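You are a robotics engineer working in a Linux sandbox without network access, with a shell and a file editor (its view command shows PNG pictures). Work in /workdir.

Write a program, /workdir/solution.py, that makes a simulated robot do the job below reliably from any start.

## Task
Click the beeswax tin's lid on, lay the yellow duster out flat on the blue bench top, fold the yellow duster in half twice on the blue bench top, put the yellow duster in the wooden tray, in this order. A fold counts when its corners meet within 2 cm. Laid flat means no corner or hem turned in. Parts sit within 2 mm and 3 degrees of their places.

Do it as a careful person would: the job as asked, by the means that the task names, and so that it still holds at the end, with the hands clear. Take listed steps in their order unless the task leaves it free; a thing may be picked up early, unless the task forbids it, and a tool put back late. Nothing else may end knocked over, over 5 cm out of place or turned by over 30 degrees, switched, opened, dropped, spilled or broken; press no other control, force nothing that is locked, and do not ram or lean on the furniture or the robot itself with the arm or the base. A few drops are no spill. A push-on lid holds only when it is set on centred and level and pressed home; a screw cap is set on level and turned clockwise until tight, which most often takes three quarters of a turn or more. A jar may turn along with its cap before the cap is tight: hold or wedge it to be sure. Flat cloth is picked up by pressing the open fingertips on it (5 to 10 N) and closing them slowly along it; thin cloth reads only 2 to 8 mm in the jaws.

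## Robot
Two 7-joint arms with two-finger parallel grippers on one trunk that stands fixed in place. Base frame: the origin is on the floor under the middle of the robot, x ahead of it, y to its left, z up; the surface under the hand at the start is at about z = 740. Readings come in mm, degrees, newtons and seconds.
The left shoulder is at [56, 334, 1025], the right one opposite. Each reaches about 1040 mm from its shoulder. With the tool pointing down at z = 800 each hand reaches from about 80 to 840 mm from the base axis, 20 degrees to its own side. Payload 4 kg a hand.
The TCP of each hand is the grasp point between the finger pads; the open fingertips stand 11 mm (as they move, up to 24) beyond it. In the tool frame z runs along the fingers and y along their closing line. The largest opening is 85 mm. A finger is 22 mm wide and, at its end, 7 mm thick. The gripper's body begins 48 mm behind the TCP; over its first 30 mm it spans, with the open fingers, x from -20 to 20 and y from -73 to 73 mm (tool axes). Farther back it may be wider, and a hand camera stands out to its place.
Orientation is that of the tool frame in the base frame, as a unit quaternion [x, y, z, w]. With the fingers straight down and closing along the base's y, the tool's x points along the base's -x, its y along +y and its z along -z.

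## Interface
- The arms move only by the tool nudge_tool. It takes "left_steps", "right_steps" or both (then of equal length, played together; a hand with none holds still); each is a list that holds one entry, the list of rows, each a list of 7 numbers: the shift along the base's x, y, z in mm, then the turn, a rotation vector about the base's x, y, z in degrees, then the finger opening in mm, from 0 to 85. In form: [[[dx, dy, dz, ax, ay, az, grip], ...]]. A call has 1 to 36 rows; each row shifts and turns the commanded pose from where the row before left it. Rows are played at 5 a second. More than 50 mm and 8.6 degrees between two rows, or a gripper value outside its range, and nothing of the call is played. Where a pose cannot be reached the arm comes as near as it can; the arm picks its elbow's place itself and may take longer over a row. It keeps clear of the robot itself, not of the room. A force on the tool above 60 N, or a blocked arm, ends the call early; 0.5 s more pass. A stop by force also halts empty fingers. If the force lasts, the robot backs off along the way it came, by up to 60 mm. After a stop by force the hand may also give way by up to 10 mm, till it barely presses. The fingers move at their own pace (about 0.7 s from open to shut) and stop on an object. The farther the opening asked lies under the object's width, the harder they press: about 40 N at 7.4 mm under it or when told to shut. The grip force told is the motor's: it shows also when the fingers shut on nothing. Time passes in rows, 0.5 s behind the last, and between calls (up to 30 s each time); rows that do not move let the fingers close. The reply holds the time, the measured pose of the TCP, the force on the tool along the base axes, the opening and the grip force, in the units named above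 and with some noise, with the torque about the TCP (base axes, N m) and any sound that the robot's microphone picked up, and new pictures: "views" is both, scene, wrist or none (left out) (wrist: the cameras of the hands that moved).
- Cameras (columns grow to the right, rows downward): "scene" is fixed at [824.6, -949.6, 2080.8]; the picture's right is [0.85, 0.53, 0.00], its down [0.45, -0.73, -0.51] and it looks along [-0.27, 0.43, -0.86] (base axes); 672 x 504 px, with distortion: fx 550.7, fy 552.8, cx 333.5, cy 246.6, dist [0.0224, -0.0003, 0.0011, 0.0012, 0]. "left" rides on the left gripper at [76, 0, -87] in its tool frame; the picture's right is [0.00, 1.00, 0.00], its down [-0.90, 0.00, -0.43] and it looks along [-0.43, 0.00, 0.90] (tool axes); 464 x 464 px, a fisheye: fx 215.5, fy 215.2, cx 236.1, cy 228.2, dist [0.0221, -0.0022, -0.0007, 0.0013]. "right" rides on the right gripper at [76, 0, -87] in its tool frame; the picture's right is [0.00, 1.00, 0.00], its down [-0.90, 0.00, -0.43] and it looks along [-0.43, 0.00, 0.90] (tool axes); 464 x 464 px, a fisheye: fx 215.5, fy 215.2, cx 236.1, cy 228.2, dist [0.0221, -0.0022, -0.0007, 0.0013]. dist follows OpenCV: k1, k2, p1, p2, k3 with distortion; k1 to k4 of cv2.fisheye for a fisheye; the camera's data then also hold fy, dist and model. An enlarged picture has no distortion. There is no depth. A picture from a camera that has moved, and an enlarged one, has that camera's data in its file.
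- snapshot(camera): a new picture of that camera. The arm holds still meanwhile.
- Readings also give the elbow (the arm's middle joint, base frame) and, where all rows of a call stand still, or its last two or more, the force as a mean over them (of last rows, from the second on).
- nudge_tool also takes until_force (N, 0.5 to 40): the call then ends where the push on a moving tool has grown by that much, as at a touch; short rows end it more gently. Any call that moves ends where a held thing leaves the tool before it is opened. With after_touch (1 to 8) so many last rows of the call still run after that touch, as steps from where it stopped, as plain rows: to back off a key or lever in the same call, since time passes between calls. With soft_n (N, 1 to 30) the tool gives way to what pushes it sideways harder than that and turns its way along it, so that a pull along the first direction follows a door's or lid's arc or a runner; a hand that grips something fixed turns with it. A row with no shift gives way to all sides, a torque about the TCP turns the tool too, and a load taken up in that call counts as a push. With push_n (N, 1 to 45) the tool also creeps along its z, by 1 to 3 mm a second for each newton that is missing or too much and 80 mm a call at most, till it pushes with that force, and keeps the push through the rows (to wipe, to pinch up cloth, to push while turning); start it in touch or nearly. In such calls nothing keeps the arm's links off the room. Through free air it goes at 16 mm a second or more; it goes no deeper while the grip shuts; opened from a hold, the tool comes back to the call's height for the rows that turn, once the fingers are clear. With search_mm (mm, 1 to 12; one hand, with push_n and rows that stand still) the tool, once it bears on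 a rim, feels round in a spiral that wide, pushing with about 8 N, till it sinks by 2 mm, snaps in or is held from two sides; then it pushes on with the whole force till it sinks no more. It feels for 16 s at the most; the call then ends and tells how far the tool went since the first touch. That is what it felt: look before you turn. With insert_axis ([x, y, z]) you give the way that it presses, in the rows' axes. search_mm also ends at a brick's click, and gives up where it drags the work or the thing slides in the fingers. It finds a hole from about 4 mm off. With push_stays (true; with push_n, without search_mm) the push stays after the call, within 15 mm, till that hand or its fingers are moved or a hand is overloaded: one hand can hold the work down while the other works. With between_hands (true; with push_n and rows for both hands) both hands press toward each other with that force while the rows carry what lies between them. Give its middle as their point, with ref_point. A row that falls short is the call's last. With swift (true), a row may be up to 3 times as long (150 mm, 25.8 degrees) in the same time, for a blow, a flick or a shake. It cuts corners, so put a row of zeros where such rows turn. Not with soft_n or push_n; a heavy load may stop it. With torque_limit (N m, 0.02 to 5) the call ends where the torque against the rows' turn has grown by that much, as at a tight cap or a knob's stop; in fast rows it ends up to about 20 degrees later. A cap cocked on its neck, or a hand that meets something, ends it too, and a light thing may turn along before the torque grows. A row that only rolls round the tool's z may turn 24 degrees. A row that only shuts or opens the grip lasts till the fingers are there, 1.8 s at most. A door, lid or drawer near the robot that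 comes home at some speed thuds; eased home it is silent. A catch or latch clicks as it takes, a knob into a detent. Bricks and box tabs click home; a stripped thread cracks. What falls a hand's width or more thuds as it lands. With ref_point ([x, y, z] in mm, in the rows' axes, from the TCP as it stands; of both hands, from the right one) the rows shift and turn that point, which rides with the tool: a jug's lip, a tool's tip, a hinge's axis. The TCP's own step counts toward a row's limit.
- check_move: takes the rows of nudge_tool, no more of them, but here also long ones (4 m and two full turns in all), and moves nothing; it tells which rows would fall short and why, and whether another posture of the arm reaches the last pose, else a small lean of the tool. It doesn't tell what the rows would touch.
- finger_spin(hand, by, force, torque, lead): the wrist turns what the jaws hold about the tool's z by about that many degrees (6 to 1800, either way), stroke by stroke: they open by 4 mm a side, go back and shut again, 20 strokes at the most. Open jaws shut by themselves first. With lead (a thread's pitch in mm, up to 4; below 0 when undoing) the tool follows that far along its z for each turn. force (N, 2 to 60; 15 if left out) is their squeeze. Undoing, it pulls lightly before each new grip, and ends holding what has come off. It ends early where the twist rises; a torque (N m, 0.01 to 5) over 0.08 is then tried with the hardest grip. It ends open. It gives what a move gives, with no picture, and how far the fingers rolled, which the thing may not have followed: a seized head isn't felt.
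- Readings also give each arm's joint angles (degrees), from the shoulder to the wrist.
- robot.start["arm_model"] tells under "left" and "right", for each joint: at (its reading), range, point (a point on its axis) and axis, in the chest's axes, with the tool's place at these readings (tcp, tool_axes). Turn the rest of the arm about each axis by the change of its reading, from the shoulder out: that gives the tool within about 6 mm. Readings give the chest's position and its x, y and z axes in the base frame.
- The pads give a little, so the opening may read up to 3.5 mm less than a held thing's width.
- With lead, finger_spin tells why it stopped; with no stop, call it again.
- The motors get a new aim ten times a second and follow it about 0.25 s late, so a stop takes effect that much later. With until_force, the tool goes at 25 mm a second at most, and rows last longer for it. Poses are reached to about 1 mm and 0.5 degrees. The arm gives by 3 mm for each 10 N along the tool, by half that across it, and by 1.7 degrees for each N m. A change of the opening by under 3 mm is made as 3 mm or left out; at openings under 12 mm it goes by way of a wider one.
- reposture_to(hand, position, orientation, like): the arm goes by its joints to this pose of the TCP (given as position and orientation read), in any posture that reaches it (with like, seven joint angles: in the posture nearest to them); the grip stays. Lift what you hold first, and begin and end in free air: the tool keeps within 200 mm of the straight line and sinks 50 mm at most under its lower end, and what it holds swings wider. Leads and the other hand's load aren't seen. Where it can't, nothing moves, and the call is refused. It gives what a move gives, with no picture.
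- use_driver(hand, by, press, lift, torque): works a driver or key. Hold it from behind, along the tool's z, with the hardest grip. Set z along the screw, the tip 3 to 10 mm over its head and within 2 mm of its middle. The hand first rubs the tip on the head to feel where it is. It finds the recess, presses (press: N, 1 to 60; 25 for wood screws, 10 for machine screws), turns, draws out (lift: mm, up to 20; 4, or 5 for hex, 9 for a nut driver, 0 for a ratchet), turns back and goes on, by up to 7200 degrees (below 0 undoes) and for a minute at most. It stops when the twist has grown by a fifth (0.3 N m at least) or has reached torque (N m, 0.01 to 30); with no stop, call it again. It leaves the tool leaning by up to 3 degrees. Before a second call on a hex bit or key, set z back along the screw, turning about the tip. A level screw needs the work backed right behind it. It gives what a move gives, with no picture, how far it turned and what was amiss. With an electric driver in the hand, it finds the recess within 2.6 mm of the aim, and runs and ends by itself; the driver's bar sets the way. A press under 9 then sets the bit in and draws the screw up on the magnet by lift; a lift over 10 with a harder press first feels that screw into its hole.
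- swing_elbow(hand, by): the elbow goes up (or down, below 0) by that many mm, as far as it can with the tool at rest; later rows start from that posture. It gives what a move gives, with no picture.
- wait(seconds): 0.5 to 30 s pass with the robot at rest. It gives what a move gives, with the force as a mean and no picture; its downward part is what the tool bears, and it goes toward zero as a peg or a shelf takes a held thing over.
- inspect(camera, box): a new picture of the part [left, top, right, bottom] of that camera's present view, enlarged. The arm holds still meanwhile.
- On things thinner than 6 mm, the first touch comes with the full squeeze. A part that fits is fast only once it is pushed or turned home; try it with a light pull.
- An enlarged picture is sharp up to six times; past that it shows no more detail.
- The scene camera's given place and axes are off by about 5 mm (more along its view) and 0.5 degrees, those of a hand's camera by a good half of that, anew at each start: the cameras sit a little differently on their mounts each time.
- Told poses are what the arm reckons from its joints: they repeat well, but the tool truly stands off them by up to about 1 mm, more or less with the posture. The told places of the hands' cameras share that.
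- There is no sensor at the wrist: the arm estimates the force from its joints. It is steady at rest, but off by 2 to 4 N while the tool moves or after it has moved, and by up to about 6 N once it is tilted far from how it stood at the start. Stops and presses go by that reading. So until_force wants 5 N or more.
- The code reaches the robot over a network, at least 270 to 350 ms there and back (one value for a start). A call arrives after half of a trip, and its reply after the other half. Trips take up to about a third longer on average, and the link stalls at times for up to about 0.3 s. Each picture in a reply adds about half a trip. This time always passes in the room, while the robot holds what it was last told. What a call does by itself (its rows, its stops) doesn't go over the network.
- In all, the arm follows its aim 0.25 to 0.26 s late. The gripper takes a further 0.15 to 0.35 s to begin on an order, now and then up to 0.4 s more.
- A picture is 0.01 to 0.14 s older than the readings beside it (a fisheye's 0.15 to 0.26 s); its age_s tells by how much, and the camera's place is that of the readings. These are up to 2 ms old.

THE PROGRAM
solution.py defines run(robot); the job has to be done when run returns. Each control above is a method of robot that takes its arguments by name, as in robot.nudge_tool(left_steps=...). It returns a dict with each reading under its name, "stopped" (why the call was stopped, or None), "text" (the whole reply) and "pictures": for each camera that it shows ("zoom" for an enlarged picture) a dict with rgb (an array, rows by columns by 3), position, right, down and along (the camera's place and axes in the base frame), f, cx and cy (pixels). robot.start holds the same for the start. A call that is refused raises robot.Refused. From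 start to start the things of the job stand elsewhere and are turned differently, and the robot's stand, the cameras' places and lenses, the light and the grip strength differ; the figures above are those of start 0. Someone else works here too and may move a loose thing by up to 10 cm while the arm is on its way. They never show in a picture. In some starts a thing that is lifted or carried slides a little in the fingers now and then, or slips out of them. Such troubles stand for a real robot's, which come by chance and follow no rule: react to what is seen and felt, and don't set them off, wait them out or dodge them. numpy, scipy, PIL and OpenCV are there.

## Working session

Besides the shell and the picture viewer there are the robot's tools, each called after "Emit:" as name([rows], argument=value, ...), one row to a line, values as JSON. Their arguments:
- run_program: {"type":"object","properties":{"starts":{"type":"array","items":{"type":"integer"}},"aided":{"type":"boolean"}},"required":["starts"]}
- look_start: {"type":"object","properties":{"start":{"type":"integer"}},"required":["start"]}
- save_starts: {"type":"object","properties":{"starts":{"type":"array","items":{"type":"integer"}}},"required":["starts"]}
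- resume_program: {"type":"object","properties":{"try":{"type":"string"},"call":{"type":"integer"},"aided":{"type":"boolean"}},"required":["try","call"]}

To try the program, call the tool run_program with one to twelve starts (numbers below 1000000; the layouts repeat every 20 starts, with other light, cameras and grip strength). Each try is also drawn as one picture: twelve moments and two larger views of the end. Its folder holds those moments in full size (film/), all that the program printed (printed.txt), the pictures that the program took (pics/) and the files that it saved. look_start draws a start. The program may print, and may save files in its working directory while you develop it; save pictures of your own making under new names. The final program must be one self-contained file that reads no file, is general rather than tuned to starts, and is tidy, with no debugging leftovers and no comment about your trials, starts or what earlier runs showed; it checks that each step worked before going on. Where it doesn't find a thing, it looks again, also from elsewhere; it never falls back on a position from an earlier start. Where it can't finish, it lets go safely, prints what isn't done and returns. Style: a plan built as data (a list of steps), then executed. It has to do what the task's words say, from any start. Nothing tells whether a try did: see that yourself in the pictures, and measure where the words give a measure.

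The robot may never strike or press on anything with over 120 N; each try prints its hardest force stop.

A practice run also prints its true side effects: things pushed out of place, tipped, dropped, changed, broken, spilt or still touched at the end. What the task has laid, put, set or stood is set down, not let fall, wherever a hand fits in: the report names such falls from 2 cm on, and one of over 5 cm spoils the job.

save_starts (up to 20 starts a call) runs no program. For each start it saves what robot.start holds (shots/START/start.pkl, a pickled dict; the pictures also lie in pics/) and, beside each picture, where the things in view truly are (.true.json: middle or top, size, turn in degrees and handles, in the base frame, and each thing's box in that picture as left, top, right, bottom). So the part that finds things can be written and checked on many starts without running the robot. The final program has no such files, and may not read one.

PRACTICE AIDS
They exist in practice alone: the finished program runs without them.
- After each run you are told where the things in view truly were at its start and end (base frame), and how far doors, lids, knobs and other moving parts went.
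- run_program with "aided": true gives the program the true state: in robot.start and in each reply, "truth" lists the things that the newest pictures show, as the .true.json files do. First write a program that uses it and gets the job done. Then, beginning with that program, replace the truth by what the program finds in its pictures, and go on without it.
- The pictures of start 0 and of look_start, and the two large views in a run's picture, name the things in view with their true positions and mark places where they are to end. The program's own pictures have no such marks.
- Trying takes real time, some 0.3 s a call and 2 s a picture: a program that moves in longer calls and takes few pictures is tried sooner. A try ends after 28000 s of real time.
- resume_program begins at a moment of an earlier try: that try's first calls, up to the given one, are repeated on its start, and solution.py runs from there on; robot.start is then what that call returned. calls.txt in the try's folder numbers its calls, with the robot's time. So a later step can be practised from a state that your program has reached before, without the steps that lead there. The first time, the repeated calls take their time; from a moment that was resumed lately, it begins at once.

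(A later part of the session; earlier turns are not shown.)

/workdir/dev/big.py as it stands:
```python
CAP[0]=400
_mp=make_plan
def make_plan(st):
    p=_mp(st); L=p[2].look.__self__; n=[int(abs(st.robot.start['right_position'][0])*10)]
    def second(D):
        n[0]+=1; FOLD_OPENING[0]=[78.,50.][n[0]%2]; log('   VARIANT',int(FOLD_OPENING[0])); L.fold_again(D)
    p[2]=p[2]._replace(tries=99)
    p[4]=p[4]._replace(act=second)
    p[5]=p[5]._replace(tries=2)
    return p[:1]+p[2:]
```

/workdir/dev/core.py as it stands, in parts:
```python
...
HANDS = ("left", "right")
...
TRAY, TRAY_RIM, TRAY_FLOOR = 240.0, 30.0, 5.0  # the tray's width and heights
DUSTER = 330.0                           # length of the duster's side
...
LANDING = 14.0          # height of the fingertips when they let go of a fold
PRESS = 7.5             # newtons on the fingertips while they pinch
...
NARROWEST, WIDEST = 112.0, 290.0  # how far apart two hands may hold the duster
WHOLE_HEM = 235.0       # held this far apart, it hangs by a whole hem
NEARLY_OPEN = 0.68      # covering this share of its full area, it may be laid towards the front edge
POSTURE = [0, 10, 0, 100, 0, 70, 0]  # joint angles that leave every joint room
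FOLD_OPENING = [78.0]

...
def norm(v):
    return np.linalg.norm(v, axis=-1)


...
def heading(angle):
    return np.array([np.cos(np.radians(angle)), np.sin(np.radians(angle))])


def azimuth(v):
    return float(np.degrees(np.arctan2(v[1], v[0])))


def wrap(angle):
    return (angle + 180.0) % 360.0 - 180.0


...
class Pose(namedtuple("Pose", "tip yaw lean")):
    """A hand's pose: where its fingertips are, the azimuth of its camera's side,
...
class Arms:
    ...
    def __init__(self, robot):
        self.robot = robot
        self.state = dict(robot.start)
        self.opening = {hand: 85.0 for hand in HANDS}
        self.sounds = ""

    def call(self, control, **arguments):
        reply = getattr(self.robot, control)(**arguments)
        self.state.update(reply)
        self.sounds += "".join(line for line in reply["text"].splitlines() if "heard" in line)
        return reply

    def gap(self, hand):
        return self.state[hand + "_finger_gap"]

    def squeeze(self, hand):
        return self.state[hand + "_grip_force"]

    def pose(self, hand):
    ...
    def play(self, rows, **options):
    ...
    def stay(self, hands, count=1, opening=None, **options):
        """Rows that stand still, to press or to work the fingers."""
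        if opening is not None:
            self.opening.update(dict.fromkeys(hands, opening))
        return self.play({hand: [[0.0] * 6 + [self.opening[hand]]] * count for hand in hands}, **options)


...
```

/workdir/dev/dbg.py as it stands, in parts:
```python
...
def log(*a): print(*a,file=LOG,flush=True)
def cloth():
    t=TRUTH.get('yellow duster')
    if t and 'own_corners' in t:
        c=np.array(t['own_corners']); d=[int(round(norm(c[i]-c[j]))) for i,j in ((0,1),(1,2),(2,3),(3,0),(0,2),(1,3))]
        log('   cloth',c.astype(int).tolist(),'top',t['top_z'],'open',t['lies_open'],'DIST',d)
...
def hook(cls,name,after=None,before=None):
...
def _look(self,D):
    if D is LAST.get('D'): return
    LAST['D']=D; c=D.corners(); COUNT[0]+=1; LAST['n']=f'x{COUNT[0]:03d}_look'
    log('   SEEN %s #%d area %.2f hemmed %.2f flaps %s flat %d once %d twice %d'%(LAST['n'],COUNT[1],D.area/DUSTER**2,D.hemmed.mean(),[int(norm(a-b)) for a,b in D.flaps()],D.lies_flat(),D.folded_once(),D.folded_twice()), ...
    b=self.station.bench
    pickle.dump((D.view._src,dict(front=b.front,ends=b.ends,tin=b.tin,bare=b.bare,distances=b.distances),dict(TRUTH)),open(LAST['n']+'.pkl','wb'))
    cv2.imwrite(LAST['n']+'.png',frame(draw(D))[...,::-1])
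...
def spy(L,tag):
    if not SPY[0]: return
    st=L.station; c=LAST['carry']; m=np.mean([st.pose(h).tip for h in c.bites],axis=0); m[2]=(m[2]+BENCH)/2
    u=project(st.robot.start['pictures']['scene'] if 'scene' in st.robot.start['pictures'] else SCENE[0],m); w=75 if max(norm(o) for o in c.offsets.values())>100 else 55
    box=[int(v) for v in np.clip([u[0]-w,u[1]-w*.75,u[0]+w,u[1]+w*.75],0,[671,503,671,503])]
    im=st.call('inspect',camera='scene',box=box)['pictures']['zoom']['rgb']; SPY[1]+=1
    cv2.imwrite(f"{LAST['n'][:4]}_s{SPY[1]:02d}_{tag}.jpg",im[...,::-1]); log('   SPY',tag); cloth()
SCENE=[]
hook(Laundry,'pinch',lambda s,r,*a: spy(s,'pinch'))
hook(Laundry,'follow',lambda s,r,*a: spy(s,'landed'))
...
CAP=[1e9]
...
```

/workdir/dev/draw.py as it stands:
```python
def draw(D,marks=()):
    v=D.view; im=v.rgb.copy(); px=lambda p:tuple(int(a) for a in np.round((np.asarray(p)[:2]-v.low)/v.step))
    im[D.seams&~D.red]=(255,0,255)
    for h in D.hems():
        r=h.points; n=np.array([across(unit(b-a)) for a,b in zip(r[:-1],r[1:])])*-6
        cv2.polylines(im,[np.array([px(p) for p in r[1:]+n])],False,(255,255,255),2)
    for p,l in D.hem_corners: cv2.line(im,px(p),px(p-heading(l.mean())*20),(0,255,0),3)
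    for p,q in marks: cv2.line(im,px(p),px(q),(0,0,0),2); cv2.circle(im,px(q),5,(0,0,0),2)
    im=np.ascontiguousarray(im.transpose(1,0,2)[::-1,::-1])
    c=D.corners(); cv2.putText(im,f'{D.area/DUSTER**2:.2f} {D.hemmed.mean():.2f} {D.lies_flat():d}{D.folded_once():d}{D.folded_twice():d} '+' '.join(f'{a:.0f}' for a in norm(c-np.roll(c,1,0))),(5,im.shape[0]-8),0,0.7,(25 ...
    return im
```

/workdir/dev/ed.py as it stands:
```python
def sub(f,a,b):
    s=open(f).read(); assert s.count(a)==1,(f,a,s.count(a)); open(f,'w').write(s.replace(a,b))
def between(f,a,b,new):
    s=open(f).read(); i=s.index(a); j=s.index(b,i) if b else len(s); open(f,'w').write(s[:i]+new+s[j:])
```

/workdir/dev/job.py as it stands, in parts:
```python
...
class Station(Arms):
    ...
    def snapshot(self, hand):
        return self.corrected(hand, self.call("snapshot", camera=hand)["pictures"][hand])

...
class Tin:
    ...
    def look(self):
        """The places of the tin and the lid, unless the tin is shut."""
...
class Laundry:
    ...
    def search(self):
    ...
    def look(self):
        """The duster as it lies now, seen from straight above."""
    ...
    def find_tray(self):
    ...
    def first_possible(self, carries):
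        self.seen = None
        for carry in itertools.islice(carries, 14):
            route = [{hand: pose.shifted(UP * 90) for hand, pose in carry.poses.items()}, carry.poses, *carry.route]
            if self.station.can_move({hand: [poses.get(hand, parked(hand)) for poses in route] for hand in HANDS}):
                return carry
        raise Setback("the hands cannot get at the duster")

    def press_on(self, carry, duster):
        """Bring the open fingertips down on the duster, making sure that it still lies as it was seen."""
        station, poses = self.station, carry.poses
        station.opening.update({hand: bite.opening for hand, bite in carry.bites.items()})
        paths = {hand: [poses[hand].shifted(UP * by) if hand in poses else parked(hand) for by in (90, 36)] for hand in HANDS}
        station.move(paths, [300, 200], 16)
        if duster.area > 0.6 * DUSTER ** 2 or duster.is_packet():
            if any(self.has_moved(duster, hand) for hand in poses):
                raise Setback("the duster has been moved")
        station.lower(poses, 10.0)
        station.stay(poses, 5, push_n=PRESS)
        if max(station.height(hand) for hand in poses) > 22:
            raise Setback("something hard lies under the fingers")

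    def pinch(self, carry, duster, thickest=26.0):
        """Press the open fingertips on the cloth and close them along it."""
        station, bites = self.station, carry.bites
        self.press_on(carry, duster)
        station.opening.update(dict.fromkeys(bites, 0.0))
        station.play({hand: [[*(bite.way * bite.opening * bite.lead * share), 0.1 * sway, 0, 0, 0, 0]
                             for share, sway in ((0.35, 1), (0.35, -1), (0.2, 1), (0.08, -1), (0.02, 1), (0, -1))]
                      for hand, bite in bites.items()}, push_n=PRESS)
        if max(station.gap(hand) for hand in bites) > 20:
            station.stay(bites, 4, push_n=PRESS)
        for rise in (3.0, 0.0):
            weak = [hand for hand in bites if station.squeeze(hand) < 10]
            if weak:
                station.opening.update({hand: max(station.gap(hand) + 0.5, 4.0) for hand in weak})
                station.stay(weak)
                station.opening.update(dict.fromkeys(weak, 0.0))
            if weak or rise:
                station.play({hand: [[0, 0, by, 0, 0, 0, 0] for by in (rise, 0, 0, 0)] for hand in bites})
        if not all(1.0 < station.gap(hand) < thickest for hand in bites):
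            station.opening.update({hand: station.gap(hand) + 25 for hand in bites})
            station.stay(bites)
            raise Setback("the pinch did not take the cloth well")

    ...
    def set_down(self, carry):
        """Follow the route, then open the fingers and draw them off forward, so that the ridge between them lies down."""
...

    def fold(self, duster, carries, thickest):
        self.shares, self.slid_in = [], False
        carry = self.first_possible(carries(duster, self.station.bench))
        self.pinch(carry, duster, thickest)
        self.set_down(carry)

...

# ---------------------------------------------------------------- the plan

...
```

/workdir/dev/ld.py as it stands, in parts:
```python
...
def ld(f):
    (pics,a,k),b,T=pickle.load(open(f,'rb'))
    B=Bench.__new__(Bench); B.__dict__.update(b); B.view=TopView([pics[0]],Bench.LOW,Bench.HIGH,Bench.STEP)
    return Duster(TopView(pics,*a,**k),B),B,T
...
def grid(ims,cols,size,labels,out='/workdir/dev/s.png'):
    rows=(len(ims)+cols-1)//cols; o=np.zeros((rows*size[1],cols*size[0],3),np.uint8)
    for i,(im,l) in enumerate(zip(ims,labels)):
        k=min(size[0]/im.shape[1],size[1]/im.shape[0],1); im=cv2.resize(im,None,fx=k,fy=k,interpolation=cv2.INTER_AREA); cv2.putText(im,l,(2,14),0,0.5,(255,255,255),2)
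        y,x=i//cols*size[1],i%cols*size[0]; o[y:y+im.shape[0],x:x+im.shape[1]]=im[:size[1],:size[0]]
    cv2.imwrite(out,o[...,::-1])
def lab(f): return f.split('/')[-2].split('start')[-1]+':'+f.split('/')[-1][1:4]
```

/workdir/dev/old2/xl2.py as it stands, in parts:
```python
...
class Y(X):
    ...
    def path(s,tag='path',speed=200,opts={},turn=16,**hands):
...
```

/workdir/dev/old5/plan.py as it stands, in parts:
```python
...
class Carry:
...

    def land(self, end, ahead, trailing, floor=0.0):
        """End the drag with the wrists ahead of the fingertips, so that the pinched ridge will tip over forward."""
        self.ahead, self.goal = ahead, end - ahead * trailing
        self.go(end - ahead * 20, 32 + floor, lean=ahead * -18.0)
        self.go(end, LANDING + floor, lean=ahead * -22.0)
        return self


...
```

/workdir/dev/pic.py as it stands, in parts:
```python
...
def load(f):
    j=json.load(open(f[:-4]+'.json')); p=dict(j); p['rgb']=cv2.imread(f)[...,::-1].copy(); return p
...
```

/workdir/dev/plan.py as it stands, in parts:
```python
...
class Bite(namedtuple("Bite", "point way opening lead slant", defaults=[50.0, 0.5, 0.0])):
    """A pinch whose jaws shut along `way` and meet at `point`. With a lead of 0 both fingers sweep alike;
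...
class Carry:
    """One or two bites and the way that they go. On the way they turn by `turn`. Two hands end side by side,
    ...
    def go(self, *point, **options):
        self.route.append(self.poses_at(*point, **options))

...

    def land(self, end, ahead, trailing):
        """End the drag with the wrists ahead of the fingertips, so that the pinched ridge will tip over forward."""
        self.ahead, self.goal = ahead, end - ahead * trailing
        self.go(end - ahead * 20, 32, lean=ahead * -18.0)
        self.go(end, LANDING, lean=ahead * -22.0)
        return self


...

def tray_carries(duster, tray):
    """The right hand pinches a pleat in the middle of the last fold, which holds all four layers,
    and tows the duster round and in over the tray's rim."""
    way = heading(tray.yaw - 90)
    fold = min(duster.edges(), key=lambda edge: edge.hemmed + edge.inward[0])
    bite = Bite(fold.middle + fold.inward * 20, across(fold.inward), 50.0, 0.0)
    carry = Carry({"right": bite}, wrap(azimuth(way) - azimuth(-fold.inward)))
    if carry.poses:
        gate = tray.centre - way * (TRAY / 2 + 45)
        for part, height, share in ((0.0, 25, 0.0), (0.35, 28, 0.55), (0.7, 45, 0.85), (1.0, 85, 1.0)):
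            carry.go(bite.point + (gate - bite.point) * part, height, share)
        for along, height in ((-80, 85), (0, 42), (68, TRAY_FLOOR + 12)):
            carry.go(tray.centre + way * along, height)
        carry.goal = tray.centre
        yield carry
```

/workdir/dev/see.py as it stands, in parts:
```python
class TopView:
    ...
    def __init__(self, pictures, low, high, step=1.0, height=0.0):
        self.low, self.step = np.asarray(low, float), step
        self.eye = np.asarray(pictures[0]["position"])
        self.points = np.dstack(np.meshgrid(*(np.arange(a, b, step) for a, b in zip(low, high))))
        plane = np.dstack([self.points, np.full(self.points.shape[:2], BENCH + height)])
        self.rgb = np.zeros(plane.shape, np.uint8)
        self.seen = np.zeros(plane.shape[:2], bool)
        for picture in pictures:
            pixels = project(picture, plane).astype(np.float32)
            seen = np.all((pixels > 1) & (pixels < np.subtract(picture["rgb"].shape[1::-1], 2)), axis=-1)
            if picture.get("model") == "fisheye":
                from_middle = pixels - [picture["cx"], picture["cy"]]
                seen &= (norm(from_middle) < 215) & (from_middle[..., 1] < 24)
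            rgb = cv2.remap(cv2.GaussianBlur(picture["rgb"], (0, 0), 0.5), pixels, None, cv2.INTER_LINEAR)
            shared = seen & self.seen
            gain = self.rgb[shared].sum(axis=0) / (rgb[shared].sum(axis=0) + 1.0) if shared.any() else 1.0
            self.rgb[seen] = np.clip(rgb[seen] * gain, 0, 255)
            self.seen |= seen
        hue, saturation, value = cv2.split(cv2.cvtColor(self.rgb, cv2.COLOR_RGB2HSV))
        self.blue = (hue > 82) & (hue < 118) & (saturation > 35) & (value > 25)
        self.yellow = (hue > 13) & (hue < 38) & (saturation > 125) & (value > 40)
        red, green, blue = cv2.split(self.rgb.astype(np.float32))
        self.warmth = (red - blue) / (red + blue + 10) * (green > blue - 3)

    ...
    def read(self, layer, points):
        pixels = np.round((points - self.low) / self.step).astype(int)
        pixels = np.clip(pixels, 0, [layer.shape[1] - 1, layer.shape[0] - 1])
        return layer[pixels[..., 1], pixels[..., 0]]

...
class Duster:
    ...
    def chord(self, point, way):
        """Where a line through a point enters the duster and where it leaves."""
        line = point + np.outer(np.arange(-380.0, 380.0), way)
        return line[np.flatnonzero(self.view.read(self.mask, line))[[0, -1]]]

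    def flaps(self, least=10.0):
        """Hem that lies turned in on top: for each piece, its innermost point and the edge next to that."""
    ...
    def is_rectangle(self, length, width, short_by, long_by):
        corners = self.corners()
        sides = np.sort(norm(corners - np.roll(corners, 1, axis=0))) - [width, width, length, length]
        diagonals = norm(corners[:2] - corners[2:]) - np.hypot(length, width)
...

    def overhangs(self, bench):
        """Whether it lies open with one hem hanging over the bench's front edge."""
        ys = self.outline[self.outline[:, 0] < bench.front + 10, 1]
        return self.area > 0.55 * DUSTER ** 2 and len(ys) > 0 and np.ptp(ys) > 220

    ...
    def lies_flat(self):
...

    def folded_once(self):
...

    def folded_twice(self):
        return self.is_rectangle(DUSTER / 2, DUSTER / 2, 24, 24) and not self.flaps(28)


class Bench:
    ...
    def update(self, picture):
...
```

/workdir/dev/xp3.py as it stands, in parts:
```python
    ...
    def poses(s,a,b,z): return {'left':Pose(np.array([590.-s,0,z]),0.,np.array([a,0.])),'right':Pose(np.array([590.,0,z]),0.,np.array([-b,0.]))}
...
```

```bash
cd /workdir/dev; mkdir -p old6; cp core.py see.py plan.py job.py dbg.py big.py old6/; cat > e1.py <<'E'
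from ed import *
sub('see.py','self.yellow = (hue > 13) & (hue < 38) & (saturation > 125) & (value > 40)',
 'self.yellow = (hue > 13) & (hue < 38) & (saturation > np.maximum(322 - 8.0 * hue, 85)) & (value > 40)')
sub('see.py','''    def overhangs(self, bench):''','''    def corner_spread(self):
        """How far apart the corners of a twice folded duster lie. Across each of the two open sides it counts
        the hems that show, and that a layer which is too long must have a partner which is too short."""
        edges = self.edges()
        last = max(range(4), key=lambda i: edges[i - 1].hemmed + edges[i].hemmed)
        spreads = []
        for side, beside in ((last, last - 1), (last - 1, last)):
            axes = np.array([edges[side].inward, edges[beside].inward]).T
            outline, red = self.outline @ axes, self.view.points[self.red] @ axes
            origin = outline.min(axis=0)
            outline, red = outline - origin, red - origin
            near = outline[(outline[:, 1] < 60) & (outline[:, 0] < 60), 0].min(initial=60.0)
            hems = red[(abs(red[:, 1] - 42) < 10) & (red[:, 0] < 75), 0]
            far = outline[(abs(outline[:, 1] - 42) < 25) & (outline[:, 0] > 100), 0]
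            if len(hems) < 20 or len(far) == 0:
                return np.inf
            spreads.append((np.percentile(hems, 97) - near, np.median(far) - near))
        return spreads

    def overhangs(self, bench):''')
E
python3 e1.py; ./mk.sh core.py see.py plan.py job.py draw.py; cat > t14.py <<'E'
from ld import *
import os
np.set_printoptions(precision=0)
R=[];ims=[];L=[]
for f in sorted(glob.glob('/workdir/runs/04[2-9]_start*/x*look.pkl')):
    _,_,T=pickle.load(open(f,'rb')); t=T['yellow duster']; c=np.array(t['own_corners']); d=max(norm(a-b) for a in c for b in c)
    if d<66:
        D,B,T=ld(f); R.append((d,f,D))
for d,f,D in sorted(R,key=lambda r:r[0]):
    s=D.corner_spread(); print(f.split('/')[-2][:3],lab(f),'true %.0f'%d,'tray' if D.centre[1]<-280 else 'bench',np.round(s).tolist() if np.ndim(s) else s,'twice',D.folded_twice(),'area %.2f'%(D.area/DUSTER**2))
    ims.append(draw(D)); L.append(lab(f)+' %.0f'%d)
grid(ims,8,(235,235),L)
E
python3 t14.py
```

```text
044 28:008 true 10 bench [[7.0, 173.0], [4.0, 173.0]] twice True area 0.28
042 1:020 true 11 bench [[5.0, 174.0], [8.0, 169.0]] twice True area 0.27
044 38:008 true 13 bench [[5.0, 173.0], [7.0, 173.0]] twice True area 0.27
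044 30:007 true 15 bench [[3.0, 170.0], [6.0, 173.0]] twice True area 0.27
043 2:009 true 15 tray [[10.0, 176.0], [9.0, 158.0]] twice True area 0.25
042 14:013 true 15 bench [[8.0, 175.0], [4.0, 173.0]] twice True area 0.27
044 33:010 true 16 bench [[4.0, 168.0], [5.0, 170.0]] twice True area 0.26
044 33:011 true 17 tray [[14.0, 174.0], [6.0, 174.0]] twice True area 0.27
042 13:015 true 18 bench [[5.0, 170.0], [4.0, 171.0]] twice True area 0.27
042 14:023 true 18 bench [[9.0, 171.0], [6.0, 174.0]] twice True area 0.27
044 24:009 true 20 bench [[11.0, 171.0], [4.0, 180.0]] twice True area 0.28
043 16:009 true 22 tray [[5.0, 180.0], [16.0, 158.0]] twice False area 0.26
044 35:010 true 24 bench [[4.0, 172.0], [10.0, 178.0]] twice True area 0.27
042 4:005 true 25 bench [[4.0, 175.0], [8.0, 172.0]] twice True area 0.27
043 16:008 true 25 bench [[4.0, 175.0], [10.0, 177.0]] twice True area 0.28
044 30:014 true 27 bench [[23.0, 185.0], [5.0, 172.0]] twice True area 0.28
044 30:008 true 27 tray [[17.0, 168.0], [6.0, 172.0]] twice True area 0.24
044 34:007 true 28 bench [[18.0, 179.0], [4.0, 184.0]] twice True area 0.29
044 31:012 true 29 bench [[14.0, 181.0], [6.0, 173.0]] twice True area 0.28
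043 2:008 true 31 bench [[11.0, 164.0], [5.0, 173.0]] twice True area 0.26
043 9:008 true 32 tray [[16.0, 172.0], [6.0, 171.0]] twice True area 0.26
044 38:009 true 33 tray [[32.0, 181.0], [69.0, 169.0]] twice False area 0.28
042 0:024 true 35 bench [[22.0, 184.0], [8.0, 170.0]] twice True area 0.27
043 9:009 true 36 tray [[67.0, 169.0], [37.0, 173.0]] twice False area 0.27
042 13:007 true 37 bench [[10.0, 175.0], [16.0, 182.0]] twice True area 0.27
044 35:011 true 38 tray [[27.0, 176.0], [16.0, 178.0]] twice True area 0.27
044 30:015 true 39 tray [[44.0, 190.0], [67.0, 169.0]] twice False area 0.28
043 0:008 true 40 bench [[71.0, 171.0], [39.0, 188.0]] twice False area 0.28
043 1:010 true 42 tray [[41.0, 192.0], [33.0, 186.0]] twice False area 0.30
042 19:006 true 43 bench [[26.0, 196.0], [8.0, 166.0]] twice False area 0.28
043 1:009 true 44 bench [[5.0, 169.0], [17.0, 178.0]] twice True area 0.25
044 27:009 true 45 bench [[26.0, 188.0], [7.0, 173.0]] twice True area 0.27
043 9:019 true 45 tray [[23.0, 173.0], [28.0, 192.0]] twice False area 0.28
042 10:013 true 45 bench [[39.0, 168.0], [58.0, 185.0]] twice False area 0.28
043 12:008 true 46 bench [[71.0, 166.0], [37.0, 189.0]] twice False area 0.29
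044 26:009 true 47 bench [[32.0, 183.0], [57.0, 174.0]] twice True area 0.27
042 18:025 true 49 bench [[26.0, 171.0], [5.0, 188.0]] twice False area 0.27
043 1:017 true 49 bench [[10.0, 162.0], [23.0, 196.0]] twice False area 0.29
044 28:009 true 60 tray [[43.0, 143.0], [63.0, 159.0]] twice False area 0.23
043 17:007 true 61 bench [[69.0, 162.0], [42.0, 202.0]] twice False area 0.28
044 31:013 true 61 tray [[29.0, 168.0], [31.0, 175.0]] twice True area 0.25
043 19:015 true 62 bench [[47.0, 174.0], [49.0, 198.0]] twice False area 0.29
043 0:009 true 63 bench [[72.0, 178.0], [61.0, 155.0]] twice False area 0.23
044 34:008 true 63 tray [[44.0, 176.0], [65.0, 184.0]] twice False area 0.28
```

View /workdir/dev/s.png

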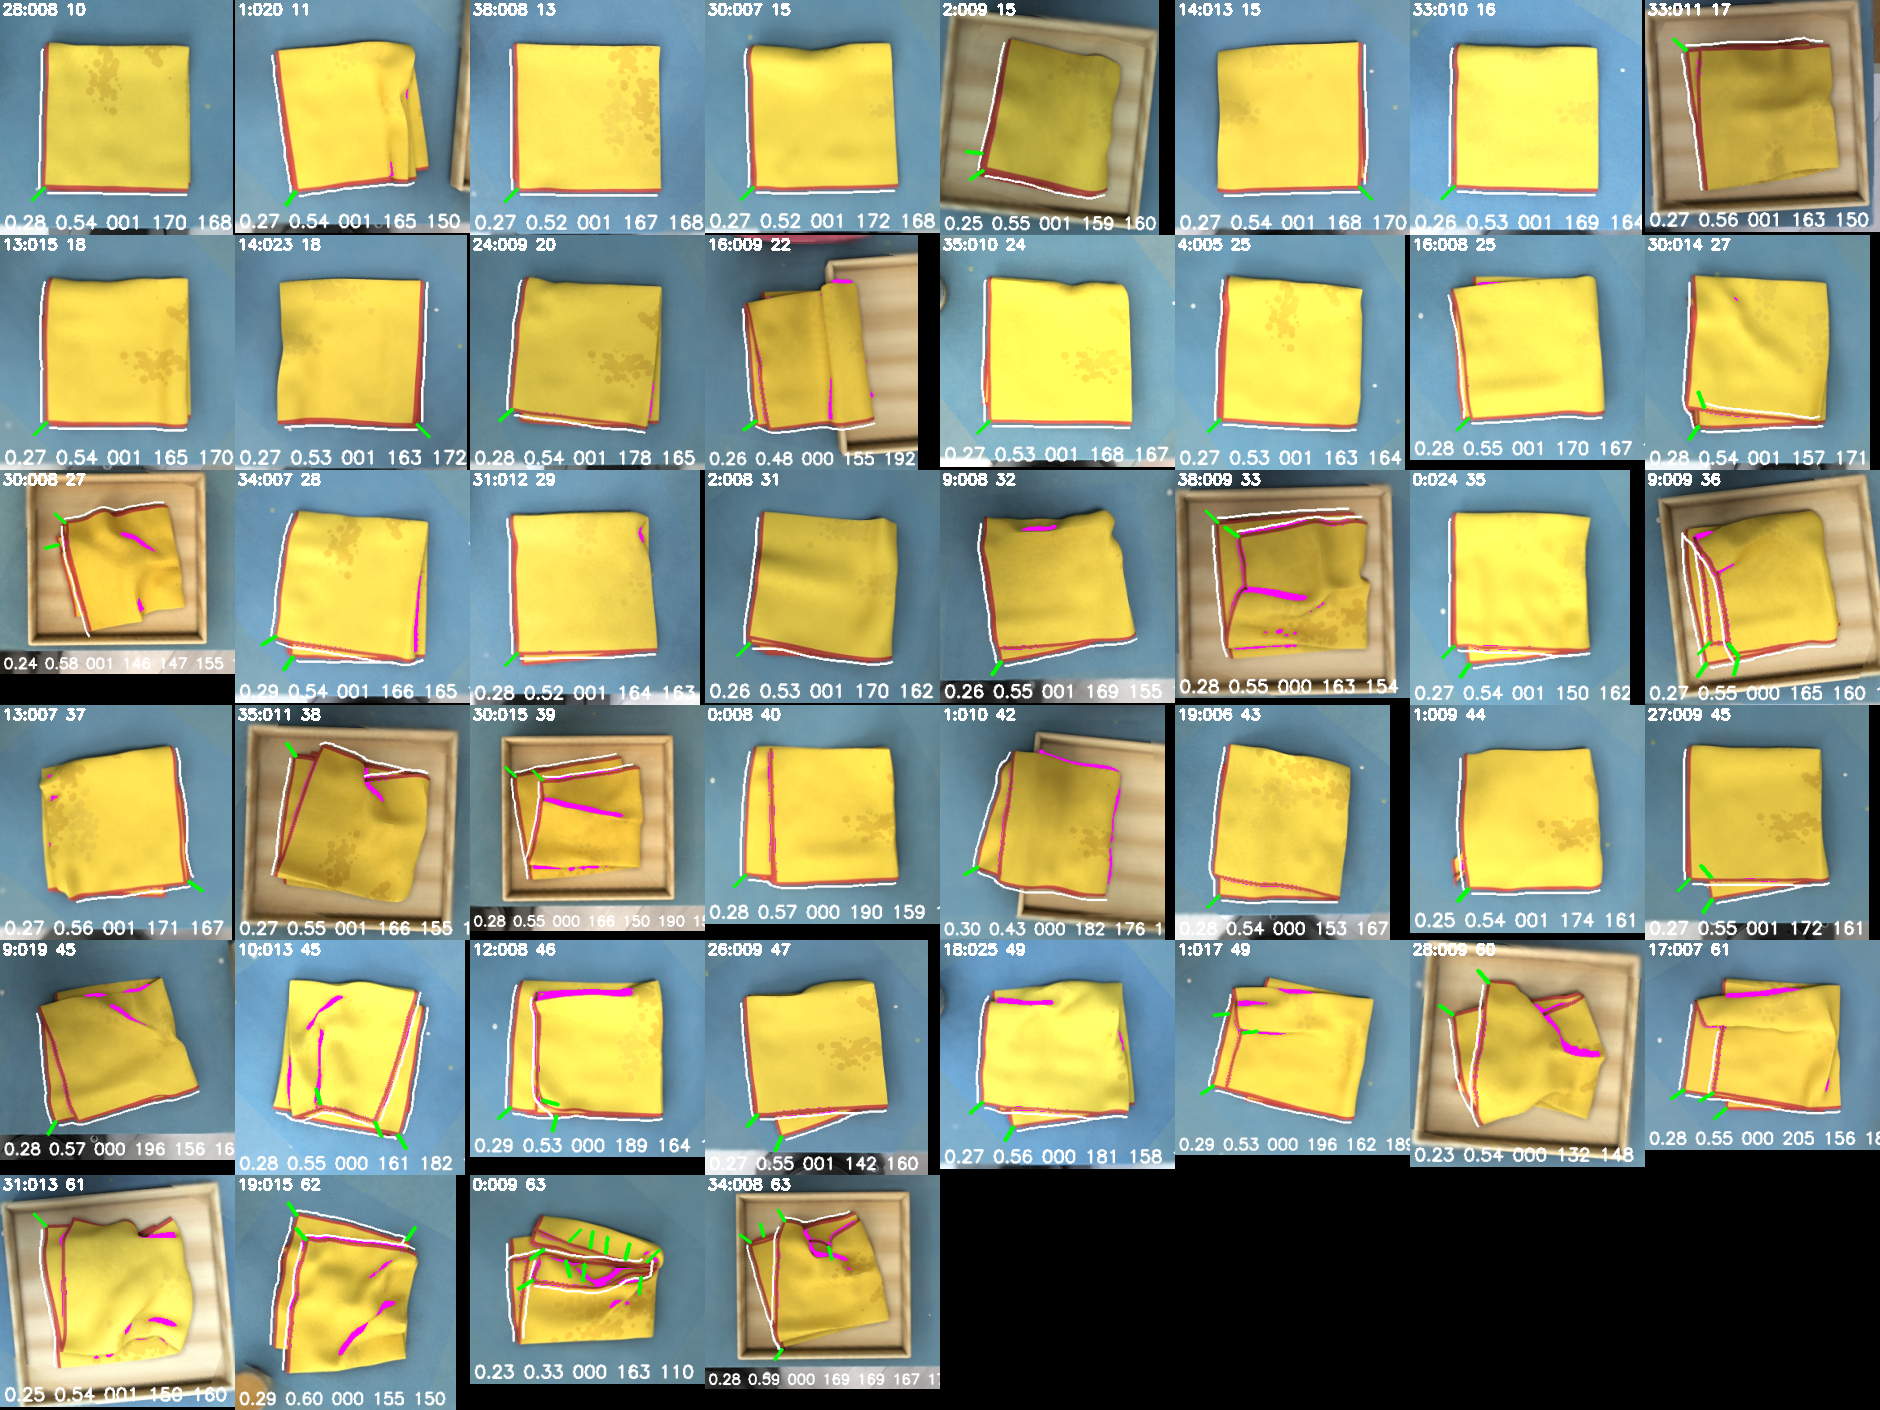

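```bash
cd /workdir/dev; cat > e2.py <<'E'
from ed import *
sub('see.py','''            spreads.append((np.percentile(hems, 97) - near, np.median(far) - near))
        return spreads
''','''            spreads.append(max(np.percentile(hems, 97) - near - 4, 2 * (np.median(far) - near - 170), 0))
        return norm(spreads)
''')
sub('see.py','''        return self.is_rectangle(DUSTER / 2, DUSTER / 2, 24, 24) and not self.flaps(28)''',
'''        return self.is_rectangle(DUSTER / 2, DUSTER / 2, 30, 28) and self.corner_spread() < SPREAD[0]''')
sub('core.py','FOLD_OPENING = [78.0]','FOLD_OPENING = [78.0, 7.5]\nSPREAD = [13.5]\nTOW = [1]')
sub('core.py','WHOLE_HEM = 235.0','WHOLE_HEM = 210.0')
sub('core.py','''        self.sounds = ""

''','''        self.sounds = ""
        self.strongest = 0.0    # the hardest grip felt so far

''')
sub('core.py','''        self.state.update(reply)
''','''        self.state.update(reply)
        self.strongest = max(self.strongest, *map(self.squeeze, HANDS))
''')
between('plan.py','def tray_carries(duster, tray):',None,'''def tray_carries(duster, tray):
    """The right hand ploughs up a folded side, with all four layers in it, and tows the duster in over the tray's rim."""
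    way = heading(tray.yaw - 90)
    folds = sorted(duster.edges(), key=lambda edge: edge.hemmed)[:2]
    fold = min(folds, key=lambda edge: edge.inward[0]) if TOW[0] == 1 else min(folds, key=lambda edge: edge.inward @ way)
    first, last = duster.chord(fold.middle, fold.inward)
    bite = Bite(first + fold.inward * 74, fold.inward, 80.0)
    carry = Carry({"right": bite}, wrap(azimuth(way) - azimuth(-fold.inward)))
    if carry.poses:
        carry.poses = {hand: Pose(pose.tip, pose.yaw, pose.lean + 2 * fold.inward * (TOW[0] == 2)) for hand, pose in carry.poses.items()}
        gate = tray.centre - way * (TRAY / 2 + 50)
        for part, height, share in ((0.0, 30, 0.0), (0.35, 34, 0.5), (0.7, 52, 0.85), (1.0, 85, 1.0)):
            carry.go(bite.point + (gate - bite.point) * part, height, share)
        carry.go(tray.centre - way * 80, 85)
        beyond = norm(last - first) / 2 - 66
        yield carry.land(tray.centre + way * beyond, way, beyond, TRAY_FLOOR + 4)
''') if False else None
s=open('plan.py').read(); i=s.index('def tray_carries(duster, tray):')
s=s[:i]+'''def tray_carries(duster, tray):
    """The right hand ploughs up a folded side, with all four layers in it, and tows the duster in over the tray's rim."""
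    way = heading(tray.yaw - 90)
    folds = sorted(duster.edges(), key=lambda edge: edge.hemmed)[:2]
    fold = min(folds, key=lambda edge: edge.inward[0]) if TOW[0] == 1 else min(folds, key=lambda edge: edge.inward @ way)
    first, last = duster.chord(fold.middle, fold.inward)
    bite = Bite(first + fold.inward * 74, fold.inward, 80.0)
    carry = Carry({"right": bite}, wrap(azimuth(way) - azimuth(-fold.inward)))
    if carry.poses:
        carry.poses = {hand: Pose(pose.tip, pose.yaw, pose.lean + 2 * fold.inward * (TOW[0] == 2)) for hand, pose in carry.poses.items()}
        gate = tray.centre - way * (TRAY / 2 + 50)
        for part, height, share in ((0.0, 30, 0.0), (0.35, 34, 0.5), (0.7, 52, 0.85), (1.0, 85, 1.0)):
            carry.go(bite.point + (gate - bite.point) * part, height, share)
        carry.go(tray.centre - way * 80, 85)
        beyond = norm(last - first) / 2 - 66
        yield carry.land(tray.centre + way * beyond, way, beyond, TRAY_FLOOR + 4)
'''
open('plan.py','w').write(s)
sub('plan.py','def land(self, end, ahead, trailing):','def land(self, end, ahead, trailing, floor=0.0):')
sub('plan.py','self.go(end - ahead * 20, 32, lean','self.go(end - ahead * 20, floor + 32, lean')
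sub('plan.py','self.go(end, LANDING, lean=ahead','self.go(end, floor + LANDING, lean=ahead')
sub('job.py','def press_on(self, carry, duster):','def press_on(self, carry, duster, press=PRESS):')
sub('job.py','station.stay(poses, 5, push_n=PRESS)','station.stay(poses, 5, push_n=press)')
s=open('job.py').read(); i=s.index('    def pinch(self, carry'); j=s.index('        if not all(1.0 < station.gap(hand) < thickest')
s=s[:i]+'''    def pinch(self, carry, duster, thickest=26.0, firm=False, press=PRESS):
        """Press the open fingertips on the cloth and close them along it. Jaws that have stopped early
        shut once more, just clear of the bench."""
        station, bites = self.station, carry.bites
        self.press_on(carry, duster, press)
        station.opening.update(dict.fromkeys(bites, 0.0))
        station.play({hand: [[*(bite.way * bite.opening * bite.lead * share), 0.1 * sway, 0, 0, 0, 0]
                             for share, sway in ((0.35, 1), (0.35, -1), (0.2, 1), (0.08, -1), (0.02, 1), (0, -1))]
                      for hand, bite in bites.items()}, push_n=press)
        if max(station.gap(hand) for hand in bites) > 20:
            station.stay(bites, 4, push_n=press)
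        station.play({hand: [[0, 0, 4 + 0.3 * press, 0, 0, 0, 0], [0] * 7] for hand in bites})
        for _ in range(2):
            weak = [hand for hand in bites if station.squeeze(hand) < max(8, 0.8 * station.strongest * firm)]
            if weak:
                station.opening.update({hand: max(station.gap(hand) + 0.5, 4.0) for hand in weak})
                station.stay(weak)
                station.stay(weak, 1, 0.0)
'''+s[j:]
i=s.index('    def fold(self, duster, carries, thickest):'); j=s.index('# ---------------------------------------------------------------- the plan')
s=s[:i]+'''    def fold(self, duster, carries, **grip):
        self.shares, self.slid_in = [], False
        carry = self.first_possible(carries(duster, self.station.bench))
        self.pinch(carry, duster, **grip)
        self.set_down(carry)

    def fold_once(self, duster):
        self.fold(duster, first_folds, thickest=8.0)

    def fold_again(self, duster):
        self.fold(duster, second_folds, thickest=18.0, firm=True, press=FOLD_OPENING[1])

    def put_away(self, duster):
        carry = self.first_possible(tray_carries(duster, self.find_tray()))
        self.pinch(carry, duster, firm=True)
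        self.set_down(carry)


'''+s[j:]
open('job.py','w').write(s)
sub('dbg.py',"D.lies_flat(),D.folded_once(),D.folded_twice()),norm(c-np.roll(c,1,0)),c.ravel()); cloth()","D.lies_flat(),D.folded_once(),D.folded_twice()),norm(c-np.roll(c,1,0)),c.ravel()); cloth()\n    if D.area<0.33*DUSTER**2: log('   SPREAD %.0f'%min(D.corner_spread(),999))")
sub('dbg.py',"hook(Laundry,'pinch',lambda s,r,*a: spy(s,'pinch'))","""def wrist(L):
    if LAST.get('kind')=='fold_again':
        st=L.station; pickle.dump(({h:st.snapshot(h) for h in HANDS},{h:tuple(st.pose(h)) for h in HANDS},dict(TRUTH)),open(LAST['n'][:4]+'_wrist.pk','wb'))
hook(Laundry,'pinch',lambda s,r,*a,**k: (spy(s,'pinch'),wrist(s)))""")
E
python3 e2.py; cat > big.py <<'E'
CAP[0]=400
SPREAD[0]=32
_mp=make_plan
def make_plan(st):
    import re
    p=_mp(st); L=p[2].look.__self__; log(os.getcwd())
    m=re.search(r'start(\d+)',os.getcwd()); n=[int(m.group(1)) if m else int(abs(st.robot.start['right_position'][0])*10)]
    TOW[0]=1+n[0]//2%2
    def second(D):
        FOLD_OPENING[:]=[[78.,7.5],[50.,11.]][n[0]%2]; log('   VARIANT',int(FOLD_OPENING[0])); L.fold_again(D)
    p[2]=p[2]._replace(tries=99)
    p[4]=p[4]._replace(act=second)
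    p[5]=p[5]._replace(tries=2)
    return p[:1]+p[2:]
E
./mk.sh core.py see.py plan.py job.py; cat mock.py | head -70; python3 mock.py 2>&1 | tail -30; cat sm.py; grep -rn "getcwd\|cwd" ../runs/044_start28/log.txt | head -2
```

```text
from ld import *
class Fake:
    class Refused(Exception): pass
    def __init__(s,pic):
        s.pic=pic; s.start={'time':0}; s.p={}; s.g={}; s.n=0
        for h in HANDS: q=parked(h); s.p[h]=[q.tcp(),q.rotation()]; s.g[h]=85
        s.start=s.rep()
    def rep(s,**k):
        r={'stopped':None,'text':'','time':s.n*.2,'pictures':{'left':s.pic,'right':s.pic,'zoom':s.pic}}
        for h in HANDS: r.update({h+'_position':s.p[h][0].copy(),h+'_orientation':s.p[h][1].as_quat(),h+'_finger_gap':max(s.g[h],2.4),h+'_grip_force':20,h+'_joint angles':[0]*7})
        return r
    def nudge_tool(s,**k):
        for h in HANDS:
            for r in k.get(h+'_steps',[[]])[0]:
                assert k.get('swift') or norm(r[:3])<=50 and norm(r[3:6])<=8.6,r
                assert not(k.get('swift') and 'push_n' in k)
                s.p[h]=[s.p[h][0]+r[:3],Rotation.from_rotvec(r[3:6],degrees=True)*s.p[h][1]]; s.g[h]=r[6]
        s.n+=len(next(v for a,v in k.items() if 'steps' in a)[0])+5
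        if V: print('    ',*[f'{h} {s.p[h][0]} g{s.g[h]:.0f}' for h in HANDS],{a:v for a,v in k.items() if 'steps' not in a})
        return s.rep()
    def check_move(s,**k):
        assert all(len(v[0])<=36 for v in k.values()); return s.rep()
    def snapshot(s,**k): return s.rep()
V=1
def go(spec,act):
    f=files(spec)[0]; D,B,T=ld(f); R=Fake(D.view._src[0][0] if hasattr(D.view,'_src') else pickle.load(open(f,'rb'))[0][0][0]); st=Station(R); st.bench=B; L=Laundry(st)
    t=T['duster tray']; L.tray=Tray(np.array(t['top'][:2]),t['yaw']+90,1); L.find_tray=lambda:L.tray; L.has_moved=lambda *a:False
    fp=L.first_possible
    def show(cs):
        c=fp(cs); L.c=c; return c
    L.first_possible=show
    print('==',spec,act,B.front,L.tray.centre); getattr(L,act)(D); print('  time',R.n*.2)
    for ps in [L.c.poses]+L.c.route: print('  ',*[f'{h} {p.tip} y{p.yaw:.0f} l{p.lean} o{overreach(h,p.tip,p.lean):.0f}' for h,p in ps.items()])
if __name__=='__main__':
    V=0
    go('043_start13:15','spread'); go('043_start0:6','fold_once'); go('043_start0:7','fold_again'); go('043_start19:12','fold_again'); go('043_start1:8','fold_again'); go('042_start1:20','put_away'); go('042_start13:15','put_away')
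   left [418.  29. 741.] y-0 l[30. -0.] o0 right [523.  29. 735.] y-0 l[ 0. -0.] o0
   left [418.  29. 846.] y-0 l[30. -0.] o0 right [523.  29. 840.] y-0 l[0. 0.] o0
   left [413.  38. 921.] y-9 l[30. -5.] o0 right [516.  21. 915.] y-9 l[0. 0.] o0
   left [403.  70. 926.] y-50 l[ 19. -23.] o0 right [471. -10. 920.] y-50 l[0. 0.] o0
   left [410.  82. 926.] y-90 l[ -0. -30.] o0 right [410. -22. 920.] y-90 l[0. 0.] o0
   left [298.  82. 921.] y-90 l[-18. -30.] o0 right [298. -22. 915.] y-88 l[-18.   0.] o0
   left [298.  82. 801.] y-90 l[-18. -30.] o0 right [298. -22. 795.] y-88 l[-18.   0.] o0
   left [352.  82. 794.] y-90 l[-18. -30.] o0 right [352. -22. 788.] y-90 l[-18.   0.] o0
   left [493.  82. 778.] y-90 l[-18. -30.] o0 right [493. -22. 772.] y-90 l[-18.   0.] o0
   left [513.  82. 760.] y-90 l[-22. -30.] o0 right [513. -22. 754.] y-90 l[-22.   0.] o0
== 042_start1:20 put_away 330.0 [ 483. -326.]
  time 20.0
   right [510. -68. 735.] y95 l[-0.  0.] o0
   right [470. -71. 770.] y95 l[0. 0.] o0
   right [ 480. -101.  774.] y45 l[0. 0.] o0
   right [ 490. -131.  792.] y10 l[0. 0.] o0
   right [ 498. -157.  825.] y-5 l[0. 0.] o0
   right [ 490. -246.  825.] y-5 l[0. 0.] o0
   right [ 483. -326.  781.] y-5 l[ 2. 18.] o0
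   right [ 481. -346.  763.] y-5 l[ 2. 22.] o0
== 042_start13:15 put_away 430.0 [ 575. -466.]
  time 20.200000000000003
   right [610. -60. 735.] y92 l[-0.  0.] o0
   right [570. -61. 770.] y92 l[0. 0.] o0
   right [ 569. -143.  774.] y47 l[0. 0.] o0
   right [ 567. -226.  792.] y16 l[0. 0.] o0
   right [ 566. -296.  825.] y3 l[0. 0.] o0
   right [ 571. -386.  825.] y3 l[0. 0.] o0
   right [ 575. -465.  781.] y3 l[-1. 18.] o0
   right [ 576. -485.  763.] y3 l[-1. 22.] o0
import sys,re,glob
def summ(r):
    out=[]; t=0; cur=None; last=None; gaps=''
    for l in open(f'/workdir/runs/{r}/log.txt'):
        m=re.search(r' t=([\d.]+)',l)
        if m: t=float(m.group(1))
        if 'SEEN' in l:
            m=re.search(r'x(\d+)_look #(\d+) area (\S+) hemmed (\S+) flaps (\[.*?\]) flat (\d) once (\d) twice (\d) \[(.*?)\]',l)
            cur=f"{int(m[1]):2d} #{m[2]} t{t:.0f} A{m[3]} h{m[4]} {m[6]}{m[7]}{m[8]} fl{m[5].replace(' ','')} s{','.join('%.0f'%float(v) for v in m[9].split())}"; out.append(cur); want=True
        elif 'cloth [[' in l and out:
            d=l.split('DIST')[1].strip().replace(' ',''); o=re.search(r'open (\S+)',l)[1]
            if want: out[-1]+=f' | o{o} {d}'; want=False
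        elif 'IN TRAY True' in l: out[-1]+=' IN TRAY'
        elif 'VARIANT' in l: out[-1]+=' '+l.split()[1].upper()
        elif 'CARRY' in l and out:
            n=l.count('bite'); w=re.search(r'width (\d+)',l)[1]; k=l.split()[1]
            out[-1]+=f" => {k if k!='spread' else 'pair'+w if n==2 else 'tip'} tn{re.search(r'turn (\S+)',l)[1]}"; hands=[h[0] for h in ('left','right') if h+' bite' in l]; gaps=''; mark=len(out[-1])
        elif 'STRETCH' in l: out[-1]+=(' taut' if 'True' in l else ' slack')+l.split()[-1]
        elif 'LAY forward' in l: out[-1]+=' FWD'
        elif 'REPOSTURE' in l and out: out[-1]+=' (rp)'
        elif l.startswith('[pinch]') and out:
            g=dict(zip('lr',re.findall(r' g(\S+)',l))); out[-1]=out[-1][:mark]+' g'+' '.join(f"{g[h].split('/')[0]}/{float(g[h].split('/')[1]):.0f}" for h in hands)
        elif 'SETBACK' in l:
            s=' !'+l.split('Setback:')[-1].strip()[:40]
            if not out: out.append('')
            if not out[-1].endswith(s): out[-1]+=s
        elif 'left the tool' in l and out: out[-1]+=' LEFT'
    print('=====',r); print('\n'.join(out))
for a in sys.argv[1:]:
    for d in sorted(glob.glob(f'/workdir/runs/{a}'),key=lambda d:int(d.split('start')[-1])): summ(d.split('/')[-1])
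```

```bash
cd /workdir/dev
sed -i "s/log('   VARIANT',int(FOLD_OPENING\[0\]))/log('   VARIANT',f'{int(FOLD_OPENING[0])}T{TOW[0]}')/" big.py; ./mk.sh core.py see.py plan.py job.py draw.py dbg.py big.py; python3 -c "
import sys; sys.path.insert(0,'/workdir'); import os; os.chdir('/tmp'); import solution"
```

```text
(no output)
```

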